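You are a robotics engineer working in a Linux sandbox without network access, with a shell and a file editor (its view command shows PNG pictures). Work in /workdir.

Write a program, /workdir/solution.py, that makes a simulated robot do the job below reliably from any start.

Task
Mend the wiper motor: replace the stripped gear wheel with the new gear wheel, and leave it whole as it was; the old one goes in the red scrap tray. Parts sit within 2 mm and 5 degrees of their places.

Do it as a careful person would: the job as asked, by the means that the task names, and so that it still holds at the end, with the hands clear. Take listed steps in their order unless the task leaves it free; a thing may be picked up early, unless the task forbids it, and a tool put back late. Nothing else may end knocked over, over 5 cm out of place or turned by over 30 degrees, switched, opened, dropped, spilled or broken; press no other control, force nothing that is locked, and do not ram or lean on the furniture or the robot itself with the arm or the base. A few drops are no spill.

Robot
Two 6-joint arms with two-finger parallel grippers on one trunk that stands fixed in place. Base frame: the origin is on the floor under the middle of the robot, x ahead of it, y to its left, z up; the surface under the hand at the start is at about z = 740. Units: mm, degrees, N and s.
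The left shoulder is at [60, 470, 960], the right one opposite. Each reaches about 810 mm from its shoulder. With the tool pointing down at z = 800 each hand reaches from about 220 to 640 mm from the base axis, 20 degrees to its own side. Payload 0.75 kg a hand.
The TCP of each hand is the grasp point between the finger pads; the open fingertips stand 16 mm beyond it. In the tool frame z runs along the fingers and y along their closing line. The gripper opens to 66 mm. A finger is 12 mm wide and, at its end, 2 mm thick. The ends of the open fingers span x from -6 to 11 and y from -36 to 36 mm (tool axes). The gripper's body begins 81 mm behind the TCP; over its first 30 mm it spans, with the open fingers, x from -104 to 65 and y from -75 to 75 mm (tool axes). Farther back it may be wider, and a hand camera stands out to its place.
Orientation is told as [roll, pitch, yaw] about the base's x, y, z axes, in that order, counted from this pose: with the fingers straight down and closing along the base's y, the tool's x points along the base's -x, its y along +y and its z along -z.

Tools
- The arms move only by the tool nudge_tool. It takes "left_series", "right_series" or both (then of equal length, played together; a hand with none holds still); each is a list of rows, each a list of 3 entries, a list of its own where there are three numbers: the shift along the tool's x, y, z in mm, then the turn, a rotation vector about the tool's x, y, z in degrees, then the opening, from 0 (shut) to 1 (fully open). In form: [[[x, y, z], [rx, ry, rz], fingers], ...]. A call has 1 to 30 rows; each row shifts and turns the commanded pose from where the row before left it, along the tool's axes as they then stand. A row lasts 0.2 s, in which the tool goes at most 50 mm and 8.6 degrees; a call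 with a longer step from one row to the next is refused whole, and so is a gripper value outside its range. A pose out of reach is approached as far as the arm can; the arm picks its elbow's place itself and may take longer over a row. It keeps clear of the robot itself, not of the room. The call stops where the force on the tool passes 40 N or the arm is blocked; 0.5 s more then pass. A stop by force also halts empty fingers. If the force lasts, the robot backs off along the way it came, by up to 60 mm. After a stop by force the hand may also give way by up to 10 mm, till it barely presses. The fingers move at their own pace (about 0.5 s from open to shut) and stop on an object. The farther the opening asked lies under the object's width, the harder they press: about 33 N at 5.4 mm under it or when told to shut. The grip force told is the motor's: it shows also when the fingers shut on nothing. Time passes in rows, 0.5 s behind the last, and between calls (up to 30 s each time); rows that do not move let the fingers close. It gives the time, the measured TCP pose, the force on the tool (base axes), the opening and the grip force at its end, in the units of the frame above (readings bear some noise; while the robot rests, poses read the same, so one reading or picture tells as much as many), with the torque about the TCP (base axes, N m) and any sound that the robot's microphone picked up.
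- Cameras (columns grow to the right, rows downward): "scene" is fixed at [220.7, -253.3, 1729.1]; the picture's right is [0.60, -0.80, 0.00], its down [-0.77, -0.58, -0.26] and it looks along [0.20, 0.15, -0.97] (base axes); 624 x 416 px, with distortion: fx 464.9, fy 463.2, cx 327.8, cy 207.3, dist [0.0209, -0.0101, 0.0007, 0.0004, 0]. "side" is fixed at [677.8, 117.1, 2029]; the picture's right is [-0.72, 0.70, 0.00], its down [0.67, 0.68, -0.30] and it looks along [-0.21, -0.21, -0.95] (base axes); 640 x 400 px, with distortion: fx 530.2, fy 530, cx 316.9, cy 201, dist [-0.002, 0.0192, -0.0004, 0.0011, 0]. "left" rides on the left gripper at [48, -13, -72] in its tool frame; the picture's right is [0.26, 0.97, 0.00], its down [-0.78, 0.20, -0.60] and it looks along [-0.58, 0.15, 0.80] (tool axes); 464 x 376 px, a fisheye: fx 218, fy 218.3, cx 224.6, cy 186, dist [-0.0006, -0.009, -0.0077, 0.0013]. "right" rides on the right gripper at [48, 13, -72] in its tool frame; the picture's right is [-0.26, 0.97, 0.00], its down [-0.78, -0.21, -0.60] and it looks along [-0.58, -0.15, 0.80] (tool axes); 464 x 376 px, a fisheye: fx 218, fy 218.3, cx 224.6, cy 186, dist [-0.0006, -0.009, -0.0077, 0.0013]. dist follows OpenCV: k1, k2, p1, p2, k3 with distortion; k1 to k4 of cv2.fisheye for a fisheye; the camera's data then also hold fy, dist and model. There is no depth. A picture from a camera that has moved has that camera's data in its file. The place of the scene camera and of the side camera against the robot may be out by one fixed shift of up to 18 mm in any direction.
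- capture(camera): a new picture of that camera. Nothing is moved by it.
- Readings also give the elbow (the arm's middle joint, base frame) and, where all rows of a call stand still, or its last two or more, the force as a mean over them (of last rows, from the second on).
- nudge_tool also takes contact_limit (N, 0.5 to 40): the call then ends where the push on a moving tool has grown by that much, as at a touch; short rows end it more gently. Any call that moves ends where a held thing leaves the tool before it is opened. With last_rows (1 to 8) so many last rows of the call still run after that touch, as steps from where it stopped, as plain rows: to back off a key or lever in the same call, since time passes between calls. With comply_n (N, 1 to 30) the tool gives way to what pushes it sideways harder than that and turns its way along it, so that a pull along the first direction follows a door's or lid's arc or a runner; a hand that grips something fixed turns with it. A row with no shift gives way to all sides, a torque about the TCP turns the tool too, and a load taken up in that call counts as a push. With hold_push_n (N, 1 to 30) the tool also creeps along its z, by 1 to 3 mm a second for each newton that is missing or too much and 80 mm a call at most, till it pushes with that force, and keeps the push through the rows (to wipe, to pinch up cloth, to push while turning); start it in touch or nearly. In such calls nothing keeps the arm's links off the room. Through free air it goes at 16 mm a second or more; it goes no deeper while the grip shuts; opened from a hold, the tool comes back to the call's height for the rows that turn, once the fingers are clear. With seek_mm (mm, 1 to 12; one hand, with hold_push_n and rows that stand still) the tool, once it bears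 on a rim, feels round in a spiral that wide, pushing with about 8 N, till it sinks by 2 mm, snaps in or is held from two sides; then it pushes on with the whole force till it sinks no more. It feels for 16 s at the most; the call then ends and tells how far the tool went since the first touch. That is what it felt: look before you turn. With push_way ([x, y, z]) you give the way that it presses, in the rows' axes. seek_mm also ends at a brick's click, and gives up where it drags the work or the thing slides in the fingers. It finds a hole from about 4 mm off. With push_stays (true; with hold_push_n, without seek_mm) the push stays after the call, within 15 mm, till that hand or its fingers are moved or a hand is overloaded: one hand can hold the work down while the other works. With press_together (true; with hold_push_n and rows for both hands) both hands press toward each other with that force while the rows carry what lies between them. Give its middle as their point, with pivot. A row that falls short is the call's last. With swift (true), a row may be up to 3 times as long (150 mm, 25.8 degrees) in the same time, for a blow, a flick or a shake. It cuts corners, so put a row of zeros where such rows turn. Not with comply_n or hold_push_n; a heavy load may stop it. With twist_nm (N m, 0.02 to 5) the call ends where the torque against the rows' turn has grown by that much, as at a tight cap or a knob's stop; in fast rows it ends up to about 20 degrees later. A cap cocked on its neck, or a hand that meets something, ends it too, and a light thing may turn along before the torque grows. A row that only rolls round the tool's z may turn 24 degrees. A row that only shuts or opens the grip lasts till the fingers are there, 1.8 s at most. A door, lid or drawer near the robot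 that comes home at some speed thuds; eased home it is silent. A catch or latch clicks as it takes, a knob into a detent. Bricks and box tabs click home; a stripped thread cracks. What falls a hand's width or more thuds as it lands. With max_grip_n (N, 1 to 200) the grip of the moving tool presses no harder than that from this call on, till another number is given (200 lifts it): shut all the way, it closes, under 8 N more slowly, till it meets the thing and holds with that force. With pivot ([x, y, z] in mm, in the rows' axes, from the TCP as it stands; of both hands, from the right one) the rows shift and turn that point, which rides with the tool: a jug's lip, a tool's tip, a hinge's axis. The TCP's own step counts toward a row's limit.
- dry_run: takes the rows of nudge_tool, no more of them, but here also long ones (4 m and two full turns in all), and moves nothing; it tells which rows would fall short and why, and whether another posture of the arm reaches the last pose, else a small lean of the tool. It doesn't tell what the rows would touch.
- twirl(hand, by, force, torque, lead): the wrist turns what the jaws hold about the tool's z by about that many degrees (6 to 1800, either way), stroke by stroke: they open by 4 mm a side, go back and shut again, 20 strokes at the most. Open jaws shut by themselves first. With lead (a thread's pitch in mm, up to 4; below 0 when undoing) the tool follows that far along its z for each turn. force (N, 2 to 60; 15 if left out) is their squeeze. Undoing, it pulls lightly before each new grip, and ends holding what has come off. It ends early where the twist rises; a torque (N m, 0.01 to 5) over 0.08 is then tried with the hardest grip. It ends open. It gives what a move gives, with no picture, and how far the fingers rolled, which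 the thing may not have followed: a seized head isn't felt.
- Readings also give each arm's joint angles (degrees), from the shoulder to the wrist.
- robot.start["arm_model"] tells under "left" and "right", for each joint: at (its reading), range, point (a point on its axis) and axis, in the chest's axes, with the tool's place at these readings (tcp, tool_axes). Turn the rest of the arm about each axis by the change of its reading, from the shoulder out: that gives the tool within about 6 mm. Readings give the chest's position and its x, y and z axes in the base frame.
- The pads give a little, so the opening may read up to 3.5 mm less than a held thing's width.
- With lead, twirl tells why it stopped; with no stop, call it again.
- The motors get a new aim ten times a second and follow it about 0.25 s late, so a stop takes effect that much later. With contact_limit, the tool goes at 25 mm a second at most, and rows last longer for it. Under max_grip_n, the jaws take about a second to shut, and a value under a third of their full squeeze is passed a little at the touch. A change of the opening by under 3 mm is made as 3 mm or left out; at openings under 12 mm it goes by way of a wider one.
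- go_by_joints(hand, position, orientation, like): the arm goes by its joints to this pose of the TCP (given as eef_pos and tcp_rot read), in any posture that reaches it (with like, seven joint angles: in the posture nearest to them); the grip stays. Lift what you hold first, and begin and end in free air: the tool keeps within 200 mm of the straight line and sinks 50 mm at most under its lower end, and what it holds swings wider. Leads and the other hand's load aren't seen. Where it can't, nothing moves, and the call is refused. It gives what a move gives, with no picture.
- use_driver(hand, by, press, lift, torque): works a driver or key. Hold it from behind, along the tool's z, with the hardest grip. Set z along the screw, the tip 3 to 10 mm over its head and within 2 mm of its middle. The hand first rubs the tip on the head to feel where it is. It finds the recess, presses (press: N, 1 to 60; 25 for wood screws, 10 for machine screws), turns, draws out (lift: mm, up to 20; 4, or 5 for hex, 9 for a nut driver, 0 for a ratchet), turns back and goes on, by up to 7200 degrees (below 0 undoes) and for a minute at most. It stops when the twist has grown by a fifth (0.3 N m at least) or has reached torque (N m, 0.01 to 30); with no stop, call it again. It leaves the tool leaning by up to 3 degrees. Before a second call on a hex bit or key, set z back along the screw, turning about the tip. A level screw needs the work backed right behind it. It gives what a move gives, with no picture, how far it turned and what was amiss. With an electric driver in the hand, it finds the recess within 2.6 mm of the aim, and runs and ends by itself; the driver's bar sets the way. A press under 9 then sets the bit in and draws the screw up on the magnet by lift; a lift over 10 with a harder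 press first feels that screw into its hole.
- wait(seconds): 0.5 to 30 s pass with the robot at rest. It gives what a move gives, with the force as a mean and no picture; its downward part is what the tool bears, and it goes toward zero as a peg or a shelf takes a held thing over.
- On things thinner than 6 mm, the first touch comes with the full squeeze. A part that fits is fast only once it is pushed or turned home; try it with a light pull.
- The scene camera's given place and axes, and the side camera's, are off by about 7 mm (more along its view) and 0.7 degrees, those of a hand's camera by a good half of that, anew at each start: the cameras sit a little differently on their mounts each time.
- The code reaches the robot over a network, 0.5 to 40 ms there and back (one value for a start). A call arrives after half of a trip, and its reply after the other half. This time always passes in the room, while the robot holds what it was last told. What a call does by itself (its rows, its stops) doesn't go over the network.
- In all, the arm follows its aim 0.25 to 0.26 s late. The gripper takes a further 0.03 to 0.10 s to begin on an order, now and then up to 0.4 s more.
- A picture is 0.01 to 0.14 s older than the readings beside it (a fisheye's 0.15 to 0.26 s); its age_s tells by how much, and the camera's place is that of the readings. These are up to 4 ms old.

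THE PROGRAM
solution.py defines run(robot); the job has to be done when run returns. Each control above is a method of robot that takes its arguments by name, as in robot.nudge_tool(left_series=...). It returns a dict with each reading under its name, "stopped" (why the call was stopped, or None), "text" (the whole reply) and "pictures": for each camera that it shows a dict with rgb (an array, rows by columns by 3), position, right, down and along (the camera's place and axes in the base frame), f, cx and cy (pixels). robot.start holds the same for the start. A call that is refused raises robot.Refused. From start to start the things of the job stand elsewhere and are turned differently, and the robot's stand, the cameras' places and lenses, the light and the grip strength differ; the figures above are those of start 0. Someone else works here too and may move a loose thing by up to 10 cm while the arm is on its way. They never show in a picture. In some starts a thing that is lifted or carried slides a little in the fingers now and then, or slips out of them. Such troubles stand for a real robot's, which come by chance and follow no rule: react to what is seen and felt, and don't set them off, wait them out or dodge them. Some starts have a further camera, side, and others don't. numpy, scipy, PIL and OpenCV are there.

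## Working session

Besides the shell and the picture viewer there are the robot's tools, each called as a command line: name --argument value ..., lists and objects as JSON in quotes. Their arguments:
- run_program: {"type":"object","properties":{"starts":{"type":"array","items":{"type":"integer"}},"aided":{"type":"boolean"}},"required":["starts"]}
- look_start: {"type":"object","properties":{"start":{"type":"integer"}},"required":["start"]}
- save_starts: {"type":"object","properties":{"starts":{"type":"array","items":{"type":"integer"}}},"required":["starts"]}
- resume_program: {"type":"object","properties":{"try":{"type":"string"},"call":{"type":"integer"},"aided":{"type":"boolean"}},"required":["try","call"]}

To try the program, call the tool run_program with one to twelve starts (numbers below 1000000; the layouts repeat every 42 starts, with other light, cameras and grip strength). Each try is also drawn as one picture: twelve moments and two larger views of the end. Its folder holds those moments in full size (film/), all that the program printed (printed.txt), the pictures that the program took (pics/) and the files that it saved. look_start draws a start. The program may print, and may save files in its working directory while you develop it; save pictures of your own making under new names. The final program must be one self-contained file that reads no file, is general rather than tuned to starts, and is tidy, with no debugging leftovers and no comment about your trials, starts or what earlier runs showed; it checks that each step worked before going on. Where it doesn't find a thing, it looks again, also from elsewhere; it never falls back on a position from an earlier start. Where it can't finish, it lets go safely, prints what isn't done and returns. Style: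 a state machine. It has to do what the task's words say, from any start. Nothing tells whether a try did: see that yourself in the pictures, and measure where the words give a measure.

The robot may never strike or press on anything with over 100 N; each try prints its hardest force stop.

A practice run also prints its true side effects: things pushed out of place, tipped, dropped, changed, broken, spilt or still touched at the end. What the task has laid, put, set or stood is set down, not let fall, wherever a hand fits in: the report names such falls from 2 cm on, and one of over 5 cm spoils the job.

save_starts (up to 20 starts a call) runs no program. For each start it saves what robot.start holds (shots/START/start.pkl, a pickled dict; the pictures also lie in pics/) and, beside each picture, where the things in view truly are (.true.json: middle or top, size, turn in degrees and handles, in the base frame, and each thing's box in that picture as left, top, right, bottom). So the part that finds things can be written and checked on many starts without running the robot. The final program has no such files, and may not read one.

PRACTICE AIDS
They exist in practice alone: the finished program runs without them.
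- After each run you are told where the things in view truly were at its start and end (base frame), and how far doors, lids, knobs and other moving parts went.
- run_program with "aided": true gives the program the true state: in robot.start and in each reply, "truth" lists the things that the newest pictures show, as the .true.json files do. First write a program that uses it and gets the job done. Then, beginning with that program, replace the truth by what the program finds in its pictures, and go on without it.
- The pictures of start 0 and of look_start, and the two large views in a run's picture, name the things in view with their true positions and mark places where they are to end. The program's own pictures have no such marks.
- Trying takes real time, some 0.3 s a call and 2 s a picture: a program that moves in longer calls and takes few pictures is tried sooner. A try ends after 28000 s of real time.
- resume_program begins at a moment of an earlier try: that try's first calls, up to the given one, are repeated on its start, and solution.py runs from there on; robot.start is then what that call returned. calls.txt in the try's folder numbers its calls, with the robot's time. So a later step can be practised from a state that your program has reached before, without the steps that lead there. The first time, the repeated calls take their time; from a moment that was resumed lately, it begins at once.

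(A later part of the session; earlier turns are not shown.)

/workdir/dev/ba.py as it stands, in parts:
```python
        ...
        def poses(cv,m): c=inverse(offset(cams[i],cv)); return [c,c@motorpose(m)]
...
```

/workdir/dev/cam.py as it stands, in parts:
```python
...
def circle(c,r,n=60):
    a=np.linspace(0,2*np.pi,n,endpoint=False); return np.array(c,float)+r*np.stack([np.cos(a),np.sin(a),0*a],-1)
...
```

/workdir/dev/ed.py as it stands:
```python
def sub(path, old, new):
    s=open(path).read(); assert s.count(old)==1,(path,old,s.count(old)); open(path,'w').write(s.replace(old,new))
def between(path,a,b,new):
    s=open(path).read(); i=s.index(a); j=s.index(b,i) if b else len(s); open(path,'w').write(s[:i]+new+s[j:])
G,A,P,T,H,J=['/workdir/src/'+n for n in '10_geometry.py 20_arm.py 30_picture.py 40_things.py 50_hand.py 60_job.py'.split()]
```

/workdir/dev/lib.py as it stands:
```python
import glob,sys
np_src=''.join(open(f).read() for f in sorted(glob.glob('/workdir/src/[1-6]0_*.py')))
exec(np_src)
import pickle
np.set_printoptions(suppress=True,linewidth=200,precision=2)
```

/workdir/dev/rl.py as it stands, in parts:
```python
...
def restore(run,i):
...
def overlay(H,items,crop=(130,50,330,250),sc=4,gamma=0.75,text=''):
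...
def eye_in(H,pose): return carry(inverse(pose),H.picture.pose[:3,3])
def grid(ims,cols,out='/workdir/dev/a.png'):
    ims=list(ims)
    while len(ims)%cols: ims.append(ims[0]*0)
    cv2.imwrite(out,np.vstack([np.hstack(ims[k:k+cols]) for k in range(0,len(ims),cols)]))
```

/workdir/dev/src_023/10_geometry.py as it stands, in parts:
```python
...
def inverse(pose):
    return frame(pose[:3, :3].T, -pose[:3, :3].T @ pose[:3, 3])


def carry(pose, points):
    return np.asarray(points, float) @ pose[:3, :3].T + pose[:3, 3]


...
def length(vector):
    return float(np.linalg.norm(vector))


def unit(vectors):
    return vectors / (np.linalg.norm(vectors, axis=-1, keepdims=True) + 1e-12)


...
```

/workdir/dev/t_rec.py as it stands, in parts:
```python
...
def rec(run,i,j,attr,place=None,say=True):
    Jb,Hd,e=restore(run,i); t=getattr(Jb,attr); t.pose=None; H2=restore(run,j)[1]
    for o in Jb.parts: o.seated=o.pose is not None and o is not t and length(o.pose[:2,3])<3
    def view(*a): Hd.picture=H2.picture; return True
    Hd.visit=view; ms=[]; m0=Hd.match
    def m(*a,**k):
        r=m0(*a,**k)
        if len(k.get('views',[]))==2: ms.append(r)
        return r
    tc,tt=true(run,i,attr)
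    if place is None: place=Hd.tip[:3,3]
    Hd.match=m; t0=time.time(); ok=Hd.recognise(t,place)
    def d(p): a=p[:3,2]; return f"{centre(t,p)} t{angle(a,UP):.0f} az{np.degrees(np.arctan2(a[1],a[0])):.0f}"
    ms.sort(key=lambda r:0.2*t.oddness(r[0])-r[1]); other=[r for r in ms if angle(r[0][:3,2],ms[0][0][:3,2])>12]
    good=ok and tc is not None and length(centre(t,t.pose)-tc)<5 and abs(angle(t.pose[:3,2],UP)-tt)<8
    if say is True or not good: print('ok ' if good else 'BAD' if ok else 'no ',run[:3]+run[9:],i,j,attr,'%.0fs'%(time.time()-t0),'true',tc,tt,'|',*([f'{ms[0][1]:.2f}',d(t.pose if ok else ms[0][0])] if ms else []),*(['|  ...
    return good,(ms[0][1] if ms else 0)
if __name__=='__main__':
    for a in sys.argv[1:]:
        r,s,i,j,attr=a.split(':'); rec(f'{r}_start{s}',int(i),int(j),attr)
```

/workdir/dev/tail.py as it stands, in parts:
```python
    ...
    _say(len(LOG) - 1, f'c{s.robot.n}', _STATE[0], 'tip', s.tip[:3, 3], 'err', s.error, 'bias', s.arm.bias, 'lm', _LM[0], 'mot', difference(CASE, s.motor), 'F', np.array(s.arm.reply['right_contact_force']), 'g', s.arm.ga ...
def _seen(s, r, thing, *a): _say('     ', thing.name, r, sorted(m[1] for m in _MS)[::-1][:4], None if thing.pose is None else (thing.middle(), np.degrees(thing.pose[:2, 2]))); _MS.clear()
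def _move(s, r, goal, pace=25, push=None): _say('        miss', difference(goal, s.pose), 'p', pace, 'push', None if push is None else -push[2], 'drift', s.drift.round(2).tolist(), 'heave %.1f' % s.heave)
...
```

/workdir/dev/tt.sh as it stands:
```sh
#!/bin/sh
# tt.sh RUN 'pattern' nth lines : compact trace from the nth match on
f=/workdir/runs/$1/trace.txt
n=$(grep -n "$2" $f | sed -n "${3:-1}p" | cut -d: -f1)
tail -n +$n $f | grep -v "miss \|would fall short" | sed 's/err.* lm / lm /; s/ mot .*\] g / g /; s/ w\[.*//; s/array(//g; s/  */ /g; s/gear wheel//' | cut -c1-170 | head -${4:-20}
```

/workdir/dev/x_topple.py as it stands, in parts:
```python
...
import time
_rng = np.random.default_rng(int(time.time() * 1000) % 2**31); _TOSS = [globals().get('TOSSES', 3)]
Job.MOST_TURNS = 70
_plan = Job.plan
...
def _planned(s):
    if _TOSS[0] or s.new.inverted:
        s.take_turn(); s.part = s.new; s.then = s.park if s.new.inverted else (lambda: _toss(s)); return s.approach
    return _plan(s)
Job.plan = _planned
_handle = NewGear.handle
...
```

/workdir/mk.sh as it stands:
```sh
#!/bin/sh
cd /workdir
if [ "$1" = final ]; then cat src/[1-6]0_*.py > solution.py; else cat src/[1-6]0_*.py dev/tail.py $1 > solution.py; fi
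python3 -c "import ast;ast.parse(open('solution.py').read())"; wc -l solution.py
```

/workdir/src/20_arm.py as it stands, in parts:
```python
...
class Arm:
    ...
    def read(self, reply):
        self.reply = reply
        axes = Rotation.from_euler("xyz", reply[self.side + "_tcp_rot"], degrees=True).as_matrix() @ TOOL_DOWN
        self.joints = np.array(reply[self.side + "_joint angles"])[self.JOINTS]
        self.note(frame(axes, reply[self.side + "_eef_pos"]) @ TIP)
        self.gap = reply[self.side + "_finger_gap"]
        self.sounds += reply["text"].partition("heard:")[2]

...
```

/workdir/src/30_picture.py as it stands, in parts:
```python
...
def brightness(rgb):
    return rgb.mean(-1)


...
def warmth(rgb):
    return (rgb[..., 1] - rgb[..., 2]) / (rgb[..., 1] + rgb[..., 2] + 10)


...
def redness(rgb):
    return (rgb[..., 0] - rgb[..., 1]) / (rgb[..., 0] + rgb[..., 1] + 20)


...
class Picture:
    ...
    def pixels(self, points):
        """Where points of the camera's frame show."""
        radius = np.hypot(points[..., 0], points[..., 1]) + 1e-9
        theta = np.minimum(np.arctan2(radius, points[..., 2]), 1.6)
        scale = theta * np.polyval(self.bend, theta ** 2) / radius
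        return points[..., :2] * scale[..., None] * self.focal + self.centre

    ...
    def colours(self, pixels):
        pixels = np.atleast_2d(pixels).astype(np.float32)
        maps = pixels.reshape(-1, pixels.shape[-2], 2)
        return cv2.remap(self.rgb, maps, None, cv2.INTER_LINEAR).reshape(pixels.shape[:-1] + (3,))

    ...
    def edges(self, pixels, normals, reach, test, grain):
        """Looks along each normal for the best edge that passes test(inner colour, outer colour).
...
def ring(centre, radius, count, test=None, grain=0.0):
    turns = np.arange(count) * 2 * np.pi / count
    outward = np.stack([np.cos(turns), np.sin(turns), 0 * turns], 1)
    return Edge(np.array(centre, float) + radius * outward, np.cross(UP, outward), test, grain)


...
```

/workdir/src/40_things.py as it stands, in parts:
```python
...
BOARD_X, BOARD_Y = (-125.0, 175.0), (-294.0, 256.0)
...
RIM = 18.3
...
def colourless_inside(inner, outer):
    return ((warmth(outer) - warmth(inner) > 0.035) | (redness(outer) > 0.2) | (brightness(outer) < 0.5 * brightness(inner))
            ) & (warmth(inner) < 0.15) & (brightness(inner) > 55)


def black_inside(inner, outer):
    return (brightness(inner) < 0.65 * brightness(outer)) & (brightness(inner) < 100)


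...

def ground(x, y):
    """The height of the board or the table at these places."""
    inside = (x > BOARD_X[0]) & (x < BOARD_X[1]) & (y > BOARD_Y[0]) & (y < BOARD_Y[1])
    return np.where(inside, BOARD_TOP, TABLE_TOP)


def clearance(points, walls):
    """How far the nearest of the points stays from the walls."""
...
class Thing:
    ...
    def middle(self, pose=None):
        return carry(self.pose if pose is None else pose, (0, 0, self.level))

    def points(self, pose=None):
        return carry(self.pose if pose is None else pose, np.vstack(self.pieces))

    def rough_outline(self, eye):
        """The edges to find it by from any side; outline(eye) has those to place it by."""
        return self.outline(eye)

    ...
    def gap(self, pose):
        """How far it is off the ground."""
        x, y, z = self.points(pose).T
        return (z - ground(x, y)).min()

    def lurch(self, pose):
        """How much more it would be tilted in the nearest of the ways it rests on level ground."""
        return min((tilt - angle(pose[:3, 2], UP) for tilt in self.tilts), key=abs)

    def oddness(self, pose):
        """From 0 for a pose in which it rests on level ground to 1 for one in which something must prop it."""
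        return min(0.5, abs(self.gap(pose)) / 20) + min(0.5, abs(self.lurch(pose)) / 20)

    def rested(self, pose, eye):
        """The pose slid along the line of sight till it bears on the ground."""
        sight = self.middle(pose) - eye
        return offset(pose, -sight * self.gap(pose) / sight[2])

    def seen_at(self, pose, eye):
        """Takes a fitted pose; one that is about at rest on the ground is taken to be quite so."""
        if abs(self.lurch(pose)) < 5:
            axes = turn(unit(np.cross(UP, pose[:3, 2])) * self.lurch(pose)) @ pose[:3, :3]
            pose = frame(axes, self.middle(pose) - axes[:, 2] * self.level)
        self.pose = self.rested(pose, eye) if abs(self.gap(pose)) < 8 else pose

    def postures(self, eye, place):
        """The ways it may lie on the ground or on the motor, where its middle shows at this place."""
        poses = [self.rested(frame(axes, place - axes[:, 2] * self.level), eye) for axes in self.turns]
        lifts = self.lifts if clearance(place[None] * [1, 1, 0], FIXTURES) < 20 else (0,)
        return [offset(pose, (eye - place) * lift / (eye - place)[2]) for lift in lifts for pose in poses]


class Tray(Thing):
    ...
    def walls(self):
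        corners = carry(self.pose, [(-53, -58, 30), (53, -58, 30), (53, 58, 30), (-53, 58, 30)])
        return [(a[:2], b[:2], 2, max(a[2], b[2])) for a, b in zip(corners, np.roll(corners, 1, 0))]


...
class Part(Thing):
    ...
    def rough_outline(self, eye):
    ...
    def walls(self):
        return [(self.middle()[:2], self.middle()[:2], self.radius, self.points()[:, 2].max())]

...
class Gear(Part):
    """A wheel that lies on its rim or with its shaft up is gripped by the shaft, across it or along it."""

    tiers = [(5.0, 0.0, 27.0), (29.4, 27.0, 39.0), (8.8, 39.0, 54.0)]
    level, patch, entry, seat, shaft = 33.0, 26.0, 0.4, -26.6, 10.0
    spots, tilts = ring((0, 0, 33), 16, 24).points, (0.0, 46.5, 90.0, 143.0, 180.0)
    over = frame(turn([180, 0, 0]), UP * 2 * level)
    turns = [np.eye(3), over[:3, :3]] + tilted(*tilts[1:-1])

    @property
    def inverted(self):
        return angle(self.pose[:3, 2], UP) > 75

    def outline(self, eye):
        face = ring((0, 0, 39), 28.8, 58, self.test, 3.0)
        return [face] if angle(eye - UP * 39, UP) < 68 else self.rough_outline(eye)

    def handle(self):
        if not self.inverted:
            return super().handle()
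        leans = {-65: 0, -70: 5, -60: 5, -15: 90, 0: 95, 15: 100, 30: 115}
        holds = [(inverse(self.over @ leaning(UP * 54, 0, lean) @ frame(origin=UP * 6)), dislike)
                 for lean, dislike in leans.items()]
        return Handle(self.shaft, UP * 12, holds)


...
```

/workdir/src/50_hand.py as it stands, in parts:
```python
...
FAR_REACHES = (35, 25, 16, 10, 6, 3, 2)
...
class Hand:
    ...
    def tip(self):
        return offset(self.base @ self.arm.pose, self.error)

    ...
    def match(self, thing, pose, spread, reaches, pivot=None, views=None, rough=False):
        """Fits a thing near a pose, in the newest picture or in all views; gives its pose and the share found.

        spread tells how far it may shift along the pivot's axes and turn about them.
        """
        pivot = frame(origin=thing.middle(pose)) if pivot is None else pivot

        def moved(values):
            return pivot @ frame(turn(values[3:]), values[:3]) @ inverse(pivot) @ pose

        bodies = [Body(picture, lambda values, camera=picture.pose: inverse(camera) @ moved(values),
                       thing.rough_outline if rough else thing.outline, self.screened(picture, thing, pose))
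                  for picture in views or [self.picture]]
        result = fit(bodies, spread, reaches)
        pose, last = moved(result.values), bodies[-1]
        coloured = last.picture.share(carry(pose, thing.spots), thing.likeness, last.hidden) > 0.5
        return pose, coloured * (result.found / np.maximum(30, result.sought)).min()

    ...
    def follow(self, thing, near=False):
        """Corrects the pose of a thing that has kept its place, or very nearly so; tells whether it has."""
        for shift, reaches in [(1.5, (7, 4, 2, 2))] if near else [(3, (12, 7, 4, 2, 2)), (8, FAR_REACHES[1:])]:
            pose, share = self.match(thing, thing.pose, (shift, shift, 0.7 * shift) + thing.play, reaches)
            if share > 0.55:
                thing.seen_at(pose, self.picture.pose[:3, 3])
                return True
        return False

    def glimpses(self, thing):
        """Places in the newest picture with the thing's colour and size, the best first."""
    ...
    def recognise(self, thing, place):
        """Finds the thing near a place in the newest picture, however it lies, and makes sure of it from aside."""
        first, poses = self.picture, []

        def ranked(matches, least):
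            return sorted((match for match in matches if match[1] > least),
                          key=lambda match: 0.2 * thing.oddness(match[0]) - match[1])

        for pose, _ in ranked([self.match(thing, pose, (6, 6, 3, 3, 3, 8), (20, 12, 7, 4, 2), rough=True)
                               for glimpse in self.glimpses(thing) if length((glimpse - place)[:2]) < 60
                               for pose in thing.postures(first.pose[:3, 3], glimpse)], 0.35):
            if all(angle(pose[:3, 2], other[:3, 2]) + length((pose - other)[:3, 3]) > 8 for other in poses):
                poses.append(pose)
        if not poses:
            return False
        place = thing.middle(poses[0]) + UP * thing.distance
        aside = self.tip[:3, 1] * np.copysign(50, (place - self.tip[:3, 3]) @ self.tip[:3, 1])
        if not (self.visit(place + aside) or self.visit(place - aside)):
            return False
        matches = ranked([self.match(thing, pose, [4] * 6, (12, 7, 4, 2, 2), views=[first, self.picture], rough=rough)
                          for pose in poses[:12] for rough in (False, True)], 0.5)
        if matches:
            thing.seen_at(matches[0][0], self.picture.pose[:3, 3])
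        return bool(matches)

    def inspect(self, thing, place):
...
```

```bash
cd /workdir && python3 - <<'E'
exec(open('dev/ed.py').read())
sub(T,'''def ground(x, y):
    """The height of the board or the table at these places."""
    inside = (x > BOARD_X[0]) & (x < BOARD_X[1]) & (y > BOARD_Y[0]) & (y < BOARD_Y[1])
''','''def ground(x, y, margin=0.0):
    """The height of the board or the table at these places; the board counts from a margin inside its edge."""
    inside = np.minimum.reduce([x - BOARD_X[0], BOARD_X[1] - x, y - BOARD_Y[0], BOARD_Y[1] - y]) > margin
''')
sub(T,"        return (z - ground(x, y)).min()\n","        return (z - ground(x, y, 4)).min()\n")
between(T,'''    def oddness(self, pose):''','''    def rested(self''','''    def oddness(self, pose, walls):
        """0 for a pose in which it rests on level ground, 0.5 if the walls prop it, 1 if nothing bears it."""
        gap = self.gap(pose)
        unborne = min(abs(gap), abs(min(gap, clearance(self.points(pose), walls))))
        return min(0.5, unborne / 20) + min(0.5, (abs(gap) + abs(self.lurch(pose))) / 30)

''')
sub(T,'''    return ((warmth(outer) - warmth(inner) > 0.035) | (redness(outer) > 0.2) | (brightness(outer) < 0.5 * brightness(inner))
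            ) & (warmth(inner) < 0.15) & (brightness(inner) > 55)
''','''    apart = (warmth(outer) - warmth(inner) > 0.035) | (redness(outer) > 0.2) | black_inside(outer, inner)
    return apart & (warmth(inner) < 0.21) & (brightness(inner) > 55)
''')
sub(T,"    spots, tilts = ring((0, 0, 33), 16, 24).points, (0.0, 46.5, 90.0, 143.0, 180.0)","    spots, tilts = ring((0, 0, 33), 22, 24).points, (0.0, 46.5, 90.0, 143.0, 180.0)")
sub(H,"thing.likeness, last.hidden) > 0.5","thing.likeness, last.hidden) > 0.3")
sub(H,'''        first, poses = self.picture, []

        def ranked(matches, least):
            return sorted((match for match in matches if match[1] > least),
                          key=lambda match: 0.2 * thing.oddness(match[0]) - match[1])

        for pose, _ in ranked([''','''        first, walls, poses = self.picture, self.walls(thing), []

        def ranked(matches, least):
            scores = [share - 0.2 * thing.oddness(pose, walls) for pose, share in matches]
            return [matches[index][0] for index in np.argsort(scores)[::-1] if scores[index] > least]

        for pose in ranked([''')
sub(H,'''                               for glimpse in self.glimpses(thing) if length((glimpse - place)[:2]) < 60
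                               for pose in thing.postures(first.pose[:3, 3], glimpse)], 0.35):''','''                            for glimpse in self.glimpses(thing) if length((glimpse - place)[:2]) < 60
                            for pose in thing.postures(first.pose[:3, 3], glimpse)], 0.25):''')
sub(H,'''        matches = ranked([self.match(thing, pose, [4] * 6, (12, 7, 4, 2, 2), views=[first, self.picture], rough=rough)
                          for pose in poses[:12] for rough in (False, True)], 0.5)
        if matches:
            thing.seen_at(matches[0][0], self.picture.pose[:3, 3])
        return bool(matches)
''','''        poses = ranked([self.match(thing, pose, [4] * 6, (12, 7, 4, 2, 2), views=[first, self.picture], rough=rough)
                        for pose in poses[:12] for rough in (False, True)], 0.42)
        if poses:
            thing.seen_at(poses[0], self.picture.pose[:3, 3])
        return bool(poses)
''')
s=open('dev/t_rec.py').read()
s=s.replace("t.oddness(r[0])","t.oddness(r[0],Hd.walls(t))").replace("t.oddness(other[0][0])","t.oddness(other[0][0],Hd.walls(t))").replace("f'{ms[0][1]:.2f}',","f'{ms[0][1]:.2f} o{t.oddness(ms[0][0],Hd.walls(t)):.1f}',")
open('dev/t_rec.py','w').write(s)
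E
cat > dev/cases.txt <<'E'
023:27:68:69:new 023:30:17:18:cover 021:19:64:65:new 021:20:3:4:new 015:7:74:75:new 015:9:6:7:new 015:18:4:5:new 015:1:3:4:new 015:2:3:4:new 015:18:7:8:tray 029:33:3:4:new 029:31:24:25:new 029:35:22:23:new 029:35:27:28:new 029:35:25:26:new
E
python3 dev/t_rec.py $(cat dev/cases.txt) 2>&1 | tail -20
```

```text
no  02327 68 69 new 4s true [-25. -93. 778.] 143 | 0.44 o0.6 [ -9. -11. 828.] t148 az86 | 2nd 0.42 t141 o0.6
ok  02330 17 18 cover 2s true [-28. -42. 786.] 62 | 0.74 o0.5 [-28. -42. 786.] t62 az-123 | 2nd 0.33 t2 o0.1
no  02119 64 65 new 4s true [ -7.  -3. 804.] 46 | 0.50 o0.6 [ -9.  -3. 807.] t47 az7 | 2nd 0.38 t148 o0.6
ok  02120 3 4 new 2s true [-76.  39. 778.] 143 | 0.74 o0.1 [-77.  40. 779.] t143 az-113 | 2nd 0.67 t37 o0.8
ok  0157 74 75 new 2s true [ -56. -146.  778.] 143 | 0.79 o0.2 [ -55. -147.  779.] t143 az118 | 2nd 0.82 t37 o0.7
ok  0159 6 7 new 2s true [ -77. -315.  761.] 47 | 0.55 o0.1 [ -78. -315.  762.] t47 az-67 | 2nd 0.50 t135 o0.4
ok  01518 4 5 new 2s true [-95. -62. 779.] 0 | 0.81 o0.1 [-96. -62. 779.] t0 az48 | 2nd 0.58 t48 o0.3
ok  0151 3 4 new 2s true [ -41. -239.  779.] 0 | 0.86 o0.1 [ -41. -239.  779.] t0 az-26 | 2nd 0.50 t43 o0.2
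ok  0152 3 4 new 2s true [ -97. -268.  779.] 0 | 0.81 o0.0 [ -97. -268.  779.] t0 az-40 | 2nd 0.65 t144 o0.8
no  01518 7 8 tray 0s true [ -74. -289.  767.] 0 | 0.45 o0.2 [ -70. -296.  765.] t1 az-45
ok  02933 3 4 new 2s true [ -68. -265.  779.] 0 | 0.77 o0.3 [ -68. -265.  779.] t0 az91 | 2nd 0.70 t38 o0.7
ok  02931 24 25 new 1s true [-66. 100. 782.] 90 | 0.80 o0.4 [-66. 100. 781.] t90 az-55 | 2nd 0.47 t90 o0.2
ok  02935 22 23 new 1s true [ -70. -107.  781.] 90 | 0.49 o0.3 [ -70. -106.  781.] t90 az-122 | 2nd 0.36 t91 o0.1
ok  02935 27 28 new 2s true [ -70. -107.  781.] 90 | 0.48 o0.3 [ -69. -107.  781.] t90 az-122 | 2nd 0.29 t51 o0.2
no  02935 25 26 new 2s true [ -70. -107.  781.] 90 | 0.24 o0.2 [-219. -118.  764.] t47 az-29 | 2nd 0.16 t45 o0.1
```

```bash
cd /workdir && cat > dev/showrec.py <<'E'
exec(open('/workdir/dev/t_rec.py').read().split("if __name__")[0])
ims=[]
for a in sys.argv[1].split(','):
    r,s,i,j,attr=a.split(':'); run=f'{r}_start{s}'
    Jb,Hd,e=restore(run,int(i)); t=getattr(Jb,attr); t.pose=None; H2=restore(run,int(j))[1]; P1=Hd.picture
    for o in Jb.parts: o.seated=o.pose is not None and o is not t and length(o.pose[:2,3])<3
    def view(*a): Hd.picture=H2.picture; return True
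    Hd.visit=view; ms=[]; m0=Hd.match
    def m(*a,**k):
        r=m0(*a,**k); ms.append((len(k.get('views',[0])),r[1]-0.2*t.oddness(r[0],Hd.walls(t)),r[0])); return r
    Hd.match=m; Hd.recognise(t,Hd.tip[:3,3]); pose=max(ms,key=lambda m:m[:2])[2] if ms else None
    for P in (P1,H2.picture):
        Hd.picture=P; u,v=(P.pixels(carry(inverse(P.pose),t.middle(pose))) if pose is not None else np.array([225,140])).astype(int).clip(85,[370,280])
        im=overlay(Hd,[],crop=(u-80,v-80,u+80,v+80),sc=2.3,text=a)
        for ed in (t.rough_outline(eye_in(Hd,pose)) if pose is not None else []):
            if not len(ed.points): continue
            cp=inverse(P.pose)@pose; px=P.pixels(carry(cp,ed.points)); al=P.pixels(carry(cp,ed.points+.1*ed.tangents))-px
            f,g=P.edges(px,unit(al)[:,::-1]*[-1,1],2,ed.test,0*px[:,0])
            for (x,y),ok in zip(px,g&(np.linalg.norm(f-px,axis=1)<1)): cv2.circle(im,(int((x-u+80.5)*2.3),int((y-v+80.5)*2.3)),1,(0,200,0) if ok else (0,0,255),-1)
        ims.append(im)
grid(ims,4)
E
python3 dev/showrec.py 021:19:64:65:new,023:27:68:69:new,029:35:22:23:new,015:18:7:8:tray
```

```text
(no output)
```

View /workdir/dev/a.png

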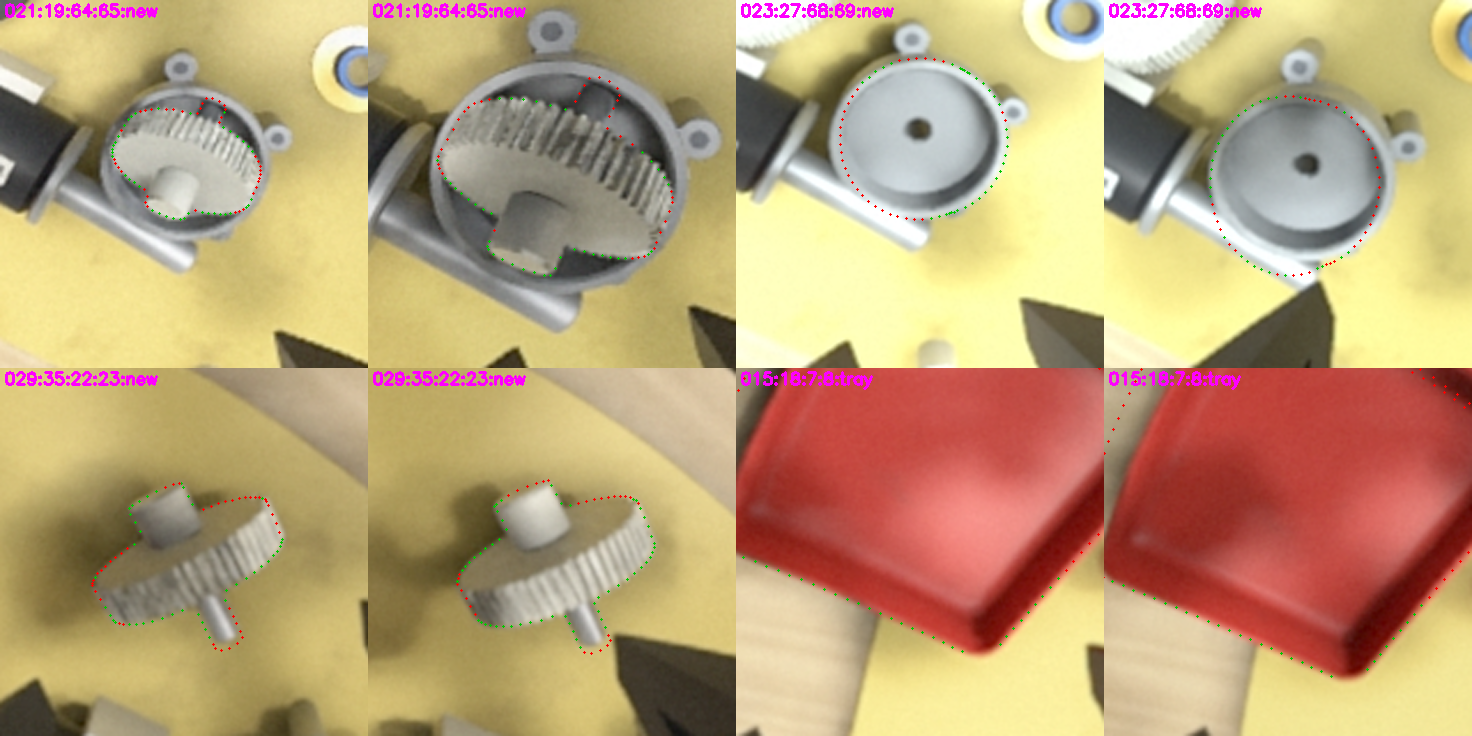

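```bash
cd /workdir && python3 - <<'E'
exec(open('dev/ed.py').read())
sub(T,'''    return apart & (warmth(inner) < 0.21) & (brightness(inner) > 55)
''','''    on_steel = (warmth(outer) < 0.02) & (warmth(inner) - warmth(outer) > 0.025)
    return (apart | on_steel) & (warmth(inner) < 0.21) & (brightness(inner) > 55)
''')
E
python3 dev/t_rec.py 021:19:64:65:new 023:27:68:69:new; python3 - <<'E'
exec(open('/workdir/dev/rl.py').read())
for run,i,pts in (('021_start19',65,None),('023_start27',69,None),('023_start27',62,None)):
    J,H,e=restore(run,i); P=H.picture
    px=P.pixels(carry(inverse(P.pose)@H.motor,ring((0,0,RIM),33.5,8).points)); print(run,'rim',warmth(P.colours(px)).round(2),brightness(P.colours(px)).round())
    px=P.pixels(carry(inverse(P.pose)@H.motor,ring((0,0,RIM+3),12,8).points)); print('mid',warmth(P.colours(px)).round(2))
E
```

```text
ok  02119 64 65 new 4s true [ -7.  -3. 804.] 46 | 0.67 o0.6 [ -8.  -3. 806.] t47 az7 | 2nd 0.38 t46 o0.3
no  02327 68 69 new 4s true [-25. -93. 778.] 143 | 0.38 o0.5 [ -4.   6. 773.] t38 az114 | 2nd 0.38 t143 o0.6
021_start19 rim [ 0.01 -0.    0.04 -0.   -0.01  0.    0.03  0.02] [ 81. 124. 130. 134. 139. 128. 142.  85.]
mid [0.04 0.07 0.09 0.09 0.04 0.06 0.07 0.05]
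023_start27 rim [-0.01 -0.    0.01  0.01  0.    0.04  0.03  0.  ] [235. 227. 218. 175. 157.  90. 115. 173.]
mid [-0.01 -0.01 -0.01 -0.01  0.    0.   -0.   -0.01]
023_start27 rim [ 0.03  0.04  0.08  0.1   0.06  0.    0.01 -0.  ] [234. 248. 222.  24.  23. 221. 222. 241.]
mid [-0.01 -0.   -0.01 -0.01 -0.01 -0.01 -0.   -0.01]
```

```bash
cd /workdir && python3 - <<'E'
exec(open('dev/ed.py').read())
sub(H,'''        for shift, reaches in [(1.5, (7, 4, 2, 2))] if near else [(3, (12, 7, 4, 2, 2)), (8, FAR_REACHES[1:])]:
            pose, share = self.match(thing, thing.pose, (shift, shift, 0.7 * shift) + thing.play, reaches)
''','''        searches = [(1.5, (7, 4, 2, 2))] if near else [(3, (12, 7, 4, 2, 2)), (8, FAR_REACHES[1:])]
        for (shift, reaches), rough in product(searches, (False, True)):
            pose, share = self.match(thing, thing.pose, (shift, shift, 0.7 * shift) + thing.play, reaches, rough=rough)
''')
s=open('dev/tail.py').read().replace("def _seen(s, r, thing, *a):","def _seen(s, r, thing, *a, **k):"); open('dev/tail.py','w').write(s)
s=open('dev/x_topple.py').read().replace("Job.MOST_TURNS = 70","Job.MOST_TURNS = 45").replace("globals().get('TOSSES', 3)","2").replace("    return _plan(s)\n","    return _plan(s)\n"); open('dev/x_topple.py','w').write(s)
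E
cat > dev/sum.py <<'E'
# compact story of runs: at each plan/pick_up/recover the truth and the estimate of the part in work
import sys,re,glob
for pat in sys.argv[1:]:
  for d in sorted(glob.glob(f'/workdir/runs/{pat}*')):
    out=[]; last=('?','?'); seen=''; n=0
    for l in open(d+'/trace.txt'):
        if m:=re.match(r'(\d+) c\d+',l):
            t=re.search(r' [ncgs](\[\d+, -?\d+, \d+\])/(\d+)',l); last=(m[1],t[2] if t else '-')
        if l.startswith('== '):
            w=l.split()
            if w[1] in ('approach','park','recover','insert','give_up','scrap'): out.append(f'{w[1][:3]}:{w[2][:3]}@{last[0]}'+('' if last[1] in '01' else f'/{last[1]}'))
        if 'DROP' in l: out.append('DROP')
    print(d[14:],' '.join(out))
E
./mk.sh dev/x_topple.py
```

```text
1635 solution.py
```

run_program --starts '[33,35,36,38,39,18]' --aided true

```text
start 33: the program ran to its end; ended at 275 s after 239 calls; force stops 0; side effects: none; picture: runs/030_start33/film.png
truly, at the start (base frame, mm): new gear wheel middle [309.0, -256.0, 779.0], turned 103.0 degrees; gear case cover middle [377.0, 9.0, 805.0], turned -90.0 degrees; scrap top [457.0, -215.0, 756.0], turned -90.0 degrees; wiper motor middle [392.0, -37.0, 778.0], turned -90.0 degrees; yellow work board middle [402.0, -10.0, 761.0], turned -90.0 degrees; red scrap tray middle [457.0, -215.0, 767.0], turned -90.0 degrees; wiper motor leaflet middle [714.0, 48.0, 873.0], turned -90.0 degrees
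truly, at the end (base frame, mm): new gear wheel middle [305.0, -86.0, 774.0], turned 89.0 degrees; contact disc middle [377.0, 9.0, 801.0], turned -90.0 degrees; gear case cover middle [454.0, -205.0, 766.0], turned -118.0 degrees; stripped gear wheel middle [376.0, 9.0, 783.0], turned -90.0 degrees; scrap top [457.0, -215.0, 756.0], turned -90.0 degrees; wiper motor middle [391.0, -37.0, 778.0], turned -90.0 degrees; red scrap tray middle [457.0, -215.0, 767.0], turned -90.0 degrees; yellow work board middle [402.0, -10.0, 761.0], turned -90.0 degrees
stopped: stopped in row 6 (right hand): the held thing left the tool; the commanded pose is now the measured one
cannot go on (Failed): there is no room for the cover
cannot go on (Failed): there is no room for the cover
not done: the new gear wheel is not in its place; the contact disc is not in its place; the cover is not in its place; the stripped gear wheel is not in the scrap tray
appr:new appr:new TOSS appr:new park:new appr:new reco:new appr:cov park:cov give:cov park:cov give:cov lowe:cov with:cov looks 61

start 35: the program ran to its end; ended at 334 s after 243 calls; force stops 0; side effects: none; picture: runs/030_start35/film.png
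truly, at the start (base frame, mm): new gear wheel middle [321.0, -279.0, 779.0], turned -26.0 degrees; gear case cover middle [427.0, -41.0, 805.0], turned -90.0 degrees; scrap top [507.0, -265.0, 756.0], turned -90.0 degrees; wiper motor middle [442.0, -87.0, 778.0], turned -90.0 degrees; yellow work board middle [452.0, -60.0, 761.0], turned -90.0 degrees; red scrap tray middle [507.0, -265.0, 767.0], turned -90.0 degrees
truly, at the end (base frame, mm): new gear wheel middle [390.0, -189.0, 781.0], turned -61.0 degrees; gear case cover middle [427.0, -41.0, 805.0], turned -90.0 degrees; scrap top [507.0, -265.0, 756.0], turned -90.0 degrees; wiper motor middle [442.0, -87.0, 778.0], turned -90.0 degrees; yellow work board middle [452.0, -60.0, 761.0], turned -90.0 degrees; red scrap tray middle [507.0, -265.0, 767.0], turned -90.0 degrees
cannot go on (OutOfReach): [ 403. -154.  806.]
not done: the new gear wheel is not in its place; the contact disc is not in its place; the cover is not in its place; the stripped gear wheel is not in the scrap tray
appr:new TOSS appr:new TOSS appr:new appr:new appr:new appr:new appr:new appr:new appr:new appr:new give:new with:new looks 58

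start 36: the program ran to its end; ended at 454 s after 432 calls; force stops 0; side effects: none; picture: runs/030_start36/film.png
truly, at the start (base frame, mm): new gear wheel middle [286.0, -206.0, 779.0], turned 28.0 degrees; gear case cover middle [377.0, 9.0, 805.0], turned -90.0 degrees; scrap top [457.0, -215.0, 756.0], turned -90.0 degrees; wiper motor middle [392.0, -37.0, 778.0], turned -90.0 degrees; red scrap tray middle [457.0, -215.0, 767.0], turned -90.0 degrees; yellow work board middle [402.0, -10.0, 761.0], turned -90.0 degrees; wiper motor leaflet middle [730.0, 7.0, 873.0], turned -83.0 degrees
truly, at the end (base frame, mm): new gear wheel middle [378.0, 10.0, 783.0], turned -53.0 degrees; gear case cover middle [378.0, 10.0, 805.0], turned -93.0 degrees; stripped gear wheel middle [457.0, -215.0, 783.0], turned -124.0 degrees; scrap top [457.0, -215.0, 756.0], turned -90.0 degrees; wiper motor middle [392.0, -36.0, 778.0], turned -91.0 degrees; red scrap tray middle [457.0, -215.0, 767.0], turned -90.0 degrees; yellow work board middle [402.0, -10.0, 761.0], turned -90.0 degrees
done: the motor is mended and the old wheel is scrapped
appr:new appr:new TOSS appr:new TOSS appr:cov park:cov appr:con park:con appr:str scra:str appr:new inse:new appr:con inse:con appr:cov inse:cov with:cov looks 143

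start 38: the program ran to its end; ended at 568 s after 515 calls; force stops 0; side effects: none; picture: runs/030_start38/film.png
truly, at the start (base frame, mm): new gear wheel middle [323.0, -300.0, 779.0], turned 30.0 degrees; gear case cover middle [427.0, -41.0, 805.0], turned -90.0 degrees; scrap top [507.0, -265.0, 756.0], turned -90.0 degrees; wiper motor middle [442.0, -87.0, 778.0], turned -90.0 degrees; red scrap tray middle [507.0, -265.0, 767.0], turned -90.0 degrees; yellow work board middle [452.0, -60.0, 761.0], turned -90.0 degrees
truly, at the end (base frame, mm): new gear wheel middle [428.0, -40.0, 783.0], turned -119.0 degrees; gear case cover middle [428.0, -40.0, 805.0], turned -87.0 degrees; stripped gear wheel middle [507.0, -264.0, 783.0], turned -119.0 degrees; scrap top [507.0, -265.0, 756.0], turned -90.0 degrees; wiper motor middle [442.0, -86.0, 778.0], turned -91.0 degrees; yellow work board middle [452.0, -60.0, 761.0], turned -90.0 degrees; red scrap tray middle [507.0, -265.0, 767.0], turned -90.0 degrees
done: the motor is mended and the old wheel is scrapped
appr:new appr:new TOSS appr:new park:new appr:new TOSS appr:new park:new appr:cov park:cov appr:con park:con appr:str scra:str appr:new inse:new appr:con inse:con appr:cov inse:cov with:cov looks 178

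start 39: the program ran to its end; ended at 608 s after 576 calls; force stops 0; side effects: none; picture: runs/030_start39/film.png
truly, at the start (base frame, mm): new gear wheel middle [315.0, -153.0, 779.0], turned 117.0 degrees; gear case cover middle [427.0, -41.0, 805.0], turned -90.0 degrees; scrap top [507.0, -265.0, 756.0], turned -90.0 degrees; wiper motor middle [442.0, -87.0, 778.0], turned -90.0 degrees; yellow work board middle [452.0, -60.0, 761.0], turned -90.0 degrees; red scrap tray middle [507.0, -265.0, 767.0], turned -90.0 degrees; wiper motor leaflet middle [765.0, -16.0, 873.0], turned -94.0 degrees
truly, at the end (base frame, mm): new gear wheel middle [428.0, -40.0, 783.0], turned -138.0 degrees; gear case cover middle [428.0, -40.0, 805.0], turned -79.0 degrees; stripped gear wheel middle [508.0, -265.0, 783.0], turned -119.0 degrees; scrap top [507.0, -265.0, 756.0], turned -90.0 degrees; wiper motor middle [442.0, -87.0, 778.0], turned -91.0 degrees; yellow work board middle [452.0, -60.0, 761.0], turned -90.0 degrees; red scrap tray middle [507.0, -265.0, 767.0], turned -90.0 degrees
done: the motor is mended and the old wheel is scrapped
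appr:new appr:new appr:new TOSS appr:new park:new appr:new TOSS appr:new park:new appr:cov park:cov appr:con park:con appr:str scra:str appr:new inse:new appr:con inse:con appr:cov inse:cov with:cov looks 186

start 18: the program ran to its end; ended at 945 s after 776 calls; force stops 0; side effects: none; picture: runs/030_start18/film.png
truly, at the start (base frame, mm): new gear wheel middle [332.0, -53.0, 779.0], turned -122.0 degrees; gear case cover middle [427.0, 9.0, 805.0], turned -90.0 degrees; scrap top [353.0, -280.0, 756.0], turned -16.0 degrees; red scrap tray middle [353.0, -280.0, 767.0], turned -16.0 degrees; wiper motor middle [442.0, -37.0, 778.0], turned -90.0 degrees; yellow work board middle [452.0, -10.0, 761.0], turned -90.0 degrees
truly, at the end (base frame, mm): new gear wheel middle [330.0, -118.0, 781.0], turned 12.0 degrees; gear case cover middle [427.0, 9.0, 805.0], turned -90.0 degrees; scrap top [353.0, -280.0, 756.0], turned -16.0 degrees; red scrap tray middle [353.0, -280.0, 767.0], turned -16.0 degrees; wiper motor middle [442.0, -37.0, 778.0], turned -90.0 degrees; yellow work board middle [452.0, -10.0, 761.0], turned -90.0 degrees
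cannot go on (Failed): too many attempts
not done: the new gear wheel is not in its place; the contact disc is not in its place; the cover is not in its place; the stripped gear wheel is not in the scrap tray
appr:new park:new appr:new appr:new park:new appr:new TOSS appr:new appr:new appr:new appr:new appr:new appr:new appr:new park:new appr:new TOSS appr:new appr:new appr:new appr:new appr:new appr:new appr:new appr:new appr:new appr:new appr:new appr:new appr:new appr:new appr:new appr:new appr:new appr:new appr:new appr:new appr:new appr:new appr:new appr:new appr:new appr:new appr:new appr:new appr:new appr:new appr:new appr:new give:new with:new looks 201
```

```bash
cd /workdir && python3 dev/sum.py 030_ | cut -c1-420; dev/tt.sh 030_start33 "== recover" 1 14; dev/tt.sh 030_start35 DROP 2 26
```

```text
030_start18 app:new@17/- par:new@24/179 app:new@28/143 app:new@37/143 par:new@45/143 app:new@50/47 DROP app:new@63/90 app:new@65/90 app:new@68/90 app:new@71/90 app:new@74/90 app:new@77/90 app:new@80/90 par:new@89/91 app:new@94/47 DROP app:new@105/90 app:new@107/90 app:new@110/90 app:new@113/90 app:new@116/90 app:new@119/90 app:new@122/90 app:new@125/90 app:new@128/90 app:new@131/90 app:new@134/90 app:new@137/90 app:n
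030_start33 app:new@6/- app:new@9 DROP app:new@23/90 par:new@34/90 app:new@39/47 rec:new@49/47 app:cov@51/46 par:cov@59/4 giv:cov@60/2 par:cov@60/2 giv:cov@60/2
030_start35 app:new@8/- DROP app:new@21/47 DROP app:new@32/90 app:new@34/90 app:new@37/90 app:new@40/90 app:new@43/90 app:new@46/90 app:new@50/90 app:new@53/90 giv:new@57/90
030_start36 app:new@6/- app:new@9 DROP app:new@23/46 DROP app:cov@37/25 par:cov@46/2 app:con@50 par:con@57 app:str@61 scr:str@71/2 app:new@76 ins:new@87 app:con@95 ins:con@103 app:cov@119 ins:cov@129
030_start38 app:new@6/- app:new@9 DROP app:new@24/90 par:new@31/90 app:new@36/46 DROP app:new@47/90 par:new@58/91 app:cov@63/47 par:cov@69 app:con@73 par:con@82 app:str@86 scr:str@94 app:new@99 ins:new@109/5 app:con@121 ins:con@129/2 app:cov@135 ins:cov@143/2
030_start39 app:new@6/- app:new@9 app:new@13 DROP app:new@34/90 par:new@41/91 app:new@46/47 DROP app:new@57/90 par:new@67/90 app:cov@72/47 par:cov@79 app:con@83 par:con@91 app:str@95 scr:str@107 app:new@112 ins:new@123 app:con@134 ins:con@144/2 app:cov@155 ins:cov@166
== recover new  t 187.3
== let_go new  t 188.4
== check new  t 192.6
50 c188 check tip [-82.1 -88.6 904.3] lm 0.87/37 g 65.9 [] n[305, -86, 774]/46
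 new  False [0.24, 0.21, 0.21, 0.11] ([-78.9, -88.9, 841.7]), [42.1, -5. ]))
51 c191 check tip [ -29.8 -122.5 879.2] lm 0.91/38 g 65.9 [('new', 0.8), ('new', 0.78), ('new', 0.48)] n[305, -86, 774]/46
 new  True [0.89, 0.89, 0.88, 0.88] ([-73.5, -99. , 778.3]), [-12.6, -39.6]))
== plan new  t 200.8
== approach cover t 200.8
52 c197 approach tip [ -3.3 -7. 826.3] lm 0.97/74 g 55.0 [] g[377, 9, 805]/1
== grasp cover t 206.3
53 c199 grasp tip [ -0.7 -1.8 812.2] lm 0.94/68 g 55.0 [] g[377, 9, 805]/1
54 c201 grasp tip [ 0. 0.1 808.3] lm 0.94/65 g 55.0 [] g[377, 9, 805]/1
55 c203 grasp tip [ 0. 0.3 808.4] lm 0.93/65 g 37.1 [] g[377, 9, 805]/1
 DROP new  [ -65.4 -131.1 792.3]
30 c109 toss tip [ -65.2 -132.5 791.3] lm 0.96/27 g 16.8 new foot [ -26.4 -110.7 14.6] ax [-49.9 -28.2] hold [ 1.6 0.2 -2.7] [-50.2 0. ] [('new', 0.73)] n[377, -165, 791]
== check new  t 122.8
31 c116 check tip [ -52.7 -127.1 856.6] lm 1.00/52 g 65.4 [] n[390, -189, 781]/90
 new  False [0.0, 0.0, 0.0, 0.0] ([ -55.4, -126.5, 794.8]), [-49.9, -28.1]))
32 c119 check tip [ -6.1 -186.1 846.2] lm 0.98/26 g 65.4 [('new', 0.23), ('new', 0.24), ('new', 0.21)] n[390, -189, 781]/90
 new  True [0.73, 0.73, 0.49, 0.49] ([ -41.7, -149.7, 781.4]), [-50., -28.]))
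== approach new  t 136.2
33 c122 approach tip [ -41.6 -149.9 843.9] lm 1.00/38 g 65.4 [] n[390, -189, 781]/90
 new  True [0.73] ([ -41.5, -150. , 781.4]), [-50., -28.]))
34 c129 approach tip [ -21. -132.6 825.2] lm 0.94/34 g 27.6 [] n[390, -189, 781]/90
== grasp new  t 148.4
 new  False [0.0, 0.0, 0.0, 0.0] ([ -41.5, -150. , 781.4]), [-50., -28.]))
== approach new  t 151.4
35 c134 approach tip [ -42.3 -149.8 843.9] lm 0.95/38 g 27.6 [] n[390, -189, 781]/90
36 c137 approach tip [ -12.4 -188.2 849.2] lm 0.88/0 g 27.6 [('new', 0.27), ('new', 0.2), ('new', 0.2)] n[390, -189, 781]/90
 new  True [0.57, 0.57, 0.51, 0.51] ([ -41.7, -149.6, 781.4]), [-50.1, -27.8]))
37 c144 approach tip [ -19.4 -132.2 825.2] lm 0.93/35 g 27.6 [] n[390, -189, 781]/90
== grasp new  t 172.3
 new  False [0.0, 0.0, 0.0, 0.0] ([ -41.7, -149.6, 781.4]), [-50.1, -27.8]))
== approach new  t 175.2
38 c149 approach tip [ -41.6 -150. 846.2] lm 0.95/38 g 27.6 [] n[390, -189, 781]/90
39 c152 approach tip [ -11.1 -188.8 847.2] lm 0.85/0 g 27.6 [('new', 0.24), ('new', 0.14), ('new', 0.22)] n[390, -189, 781]/90
 new  True [0.66, 0.66, 0.52, 0.52] ([ -41.5, -149.8, 781.4]), [-50. , -27.9]))
40 c159 approach tip [ -19.6 -133.4 826.7] lm 0.94/35 g 27.6 [] n[390, -189, 781]/90
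== grasp new  t 196.3
```

```bash
cd /workdir && n=$(grep -n "== park cover" runs/030_start33/trace.txt | head -1 | cut -d: -f1); tail -n +$((n-3)) runs/030_start33/trace.txt | sed 's/err.* lm / lm /; s/ mot .*\] g / g /' | cut -c1-190 | head -24; tail -22 runs/030_start33/calls.txt | awk '{printf "%s ", $4}'
```

```text
        miss [ 0.5  4.2  8.1  1.1 -0.6 -0. ] p 2.5 push -9.999999999999995 drift [0.13, 0.01, 0.13, 0.25, -0.38, -0.02] heave 3.0
58 c209 draw_out tip [  1.3   5.1 836.2]  lm 0.94/96 g 37.1 cov foot [ 1.7  5.8 40. ] ax [-1.1 -1.6] hold [ 0.2 -0.1  0.4] [-14.9   0.1] [] g[377, 13, 825]/4 w[391, -37, 778]/1
59 c210 draw_out tip [  0.5   4.4 831.3]  lm 0.95/83 g 37.1 cov foot [ 1.1  5.8 35.3] ax [-1.1 -1.8] hold [-0.6  0.1  0.4] [-14.2   0. ] [('cov', 0.83)] g[377, 13, 824]/4 w[391, -37, 778]/1
== park cover t 221.2
        miss [-0.9  0.2 -1.9 -0.3  0.2  0.1] p 12 push None drift [0.13, -0.06, 0.27, 0.25, -0.53, -0.02] heave 3.2
        miss [ 0.3  3.8  1.8  0.7 -0.1  0. ] p 25.0 push None drift [0.03, -0.05, 0.41, -0.12, -0.43, 0.1] heave 3.1
60 c217 park tip [  83.3 -219.1  840.4]  lm 0.78/42 g 37.1 cov foot [  84.1 -218.4   47. ] ax [-1.2 -0.4] hold [-0.   0.   0.5] [-13.1  -0. ] [('cov', 0.97)] g[460, -210, 835]/2 w[391, -37, 
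== give_up cover t 229.6
== park cover t 229.6
== give_up cover t 229.6
== lower cover t 229.6
        miss [-0.4  0.2  1.4  0.2 -0.1 -0.1] p 2 push -0.0 drift [0.03, 0.12, 0.31, -0.12, -0.39, 0.1] heave 3.1
        miss [ 0.7  0.9  1.7  0.2 -0.2  0. ] p 2 push -0.0 drift [0.03, 0.21, 0.35, -0.12, -0.34, 0.1] heave 3.1
        miss [-1.4  0.5 -0.   0.2  0.3  0.1] p 2 push -0.0 drift [0.03, 0.24, 0.32, -0.12, -0.46, 0.1] heave 3.1
        miss [0.3 0.3 0.3 0.2 0.  0.1] p 2 push -0.0 drift [0.03, 0.24, 0.34, -0.12, -0.43, 0.1] heave 3.1
        miss [-1.4  1.   0.5  0.3  0.3  0. ] p 2 push -0.0 drift [0.03, 0.31, 0.3, -0.12, -0.51, 0.1] heave 3.1
        miss [-1.1  0.6 -0.3  0.2  0.3 -0. ] p 2 push -0.0 drift [0.03, 0.29, 0.31, -0.12, -0.63, 0.1] heave 3.1
        miss [ 0.6  0.8  0.6  0.1 -0.   0.3] p 2 push -0.0 drift [0.03, 0.27, 0.41, -0.12, -0.67, 0.1] heave 3.1
        miss [0.1 0.7 0.4 0.2 0.  0.2] p 2 push -0.0 drift [0.03, 0.28, 0.44, -0.12, -0.65, 0.1] heave 3.1
        miss [-2.5 -0.4 -0.2  0.1  0.4  0.2] p 2 push -0.0 drift [0.03, 0.28, 0.44, -0.12, -0.65, 0.1] heave 3.1
        miss [ 0.1  1.   1.   0.3 -0.1  0.3] p 2 push -0.0 drift [0.03, 0.37, 0.38, -0.12, -0.52, 0.1] heave 3.1
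        miss [-0.9 -0.3 -0.2  0.2  0.3  0.1] p 2 push -0.0 drift [0.03, 0.4, 0.29, -0.51, -0.54, 0.1] heave 3.1
        miss [-1.2 -0.9  0.3 -0.1  0.2  0.3] p 2 push -0.0 drift [0.03, 0.49, 0.19, -0.61, -0.67, 0.1] heave 3.1
        miss [ 2.9  1.1  5.4  0.3 -0.8  0.6] p 2 push -0.0 drift [0.03, 0.49, 0.19, -0.61, -0.67, 0.1] heave 3.1
dry_run dry_run dry_run nudge_tool nudge_tool nudge_tool nudge_tool nudge_tool nudge_tool nudge_tool nudge_tool nudge_tool nudge_tool nudge_tool nudge_tool nudge_tool nudge_tool nudge_tool nudge_tool dry_run nudge_tool nudge_tool 
```

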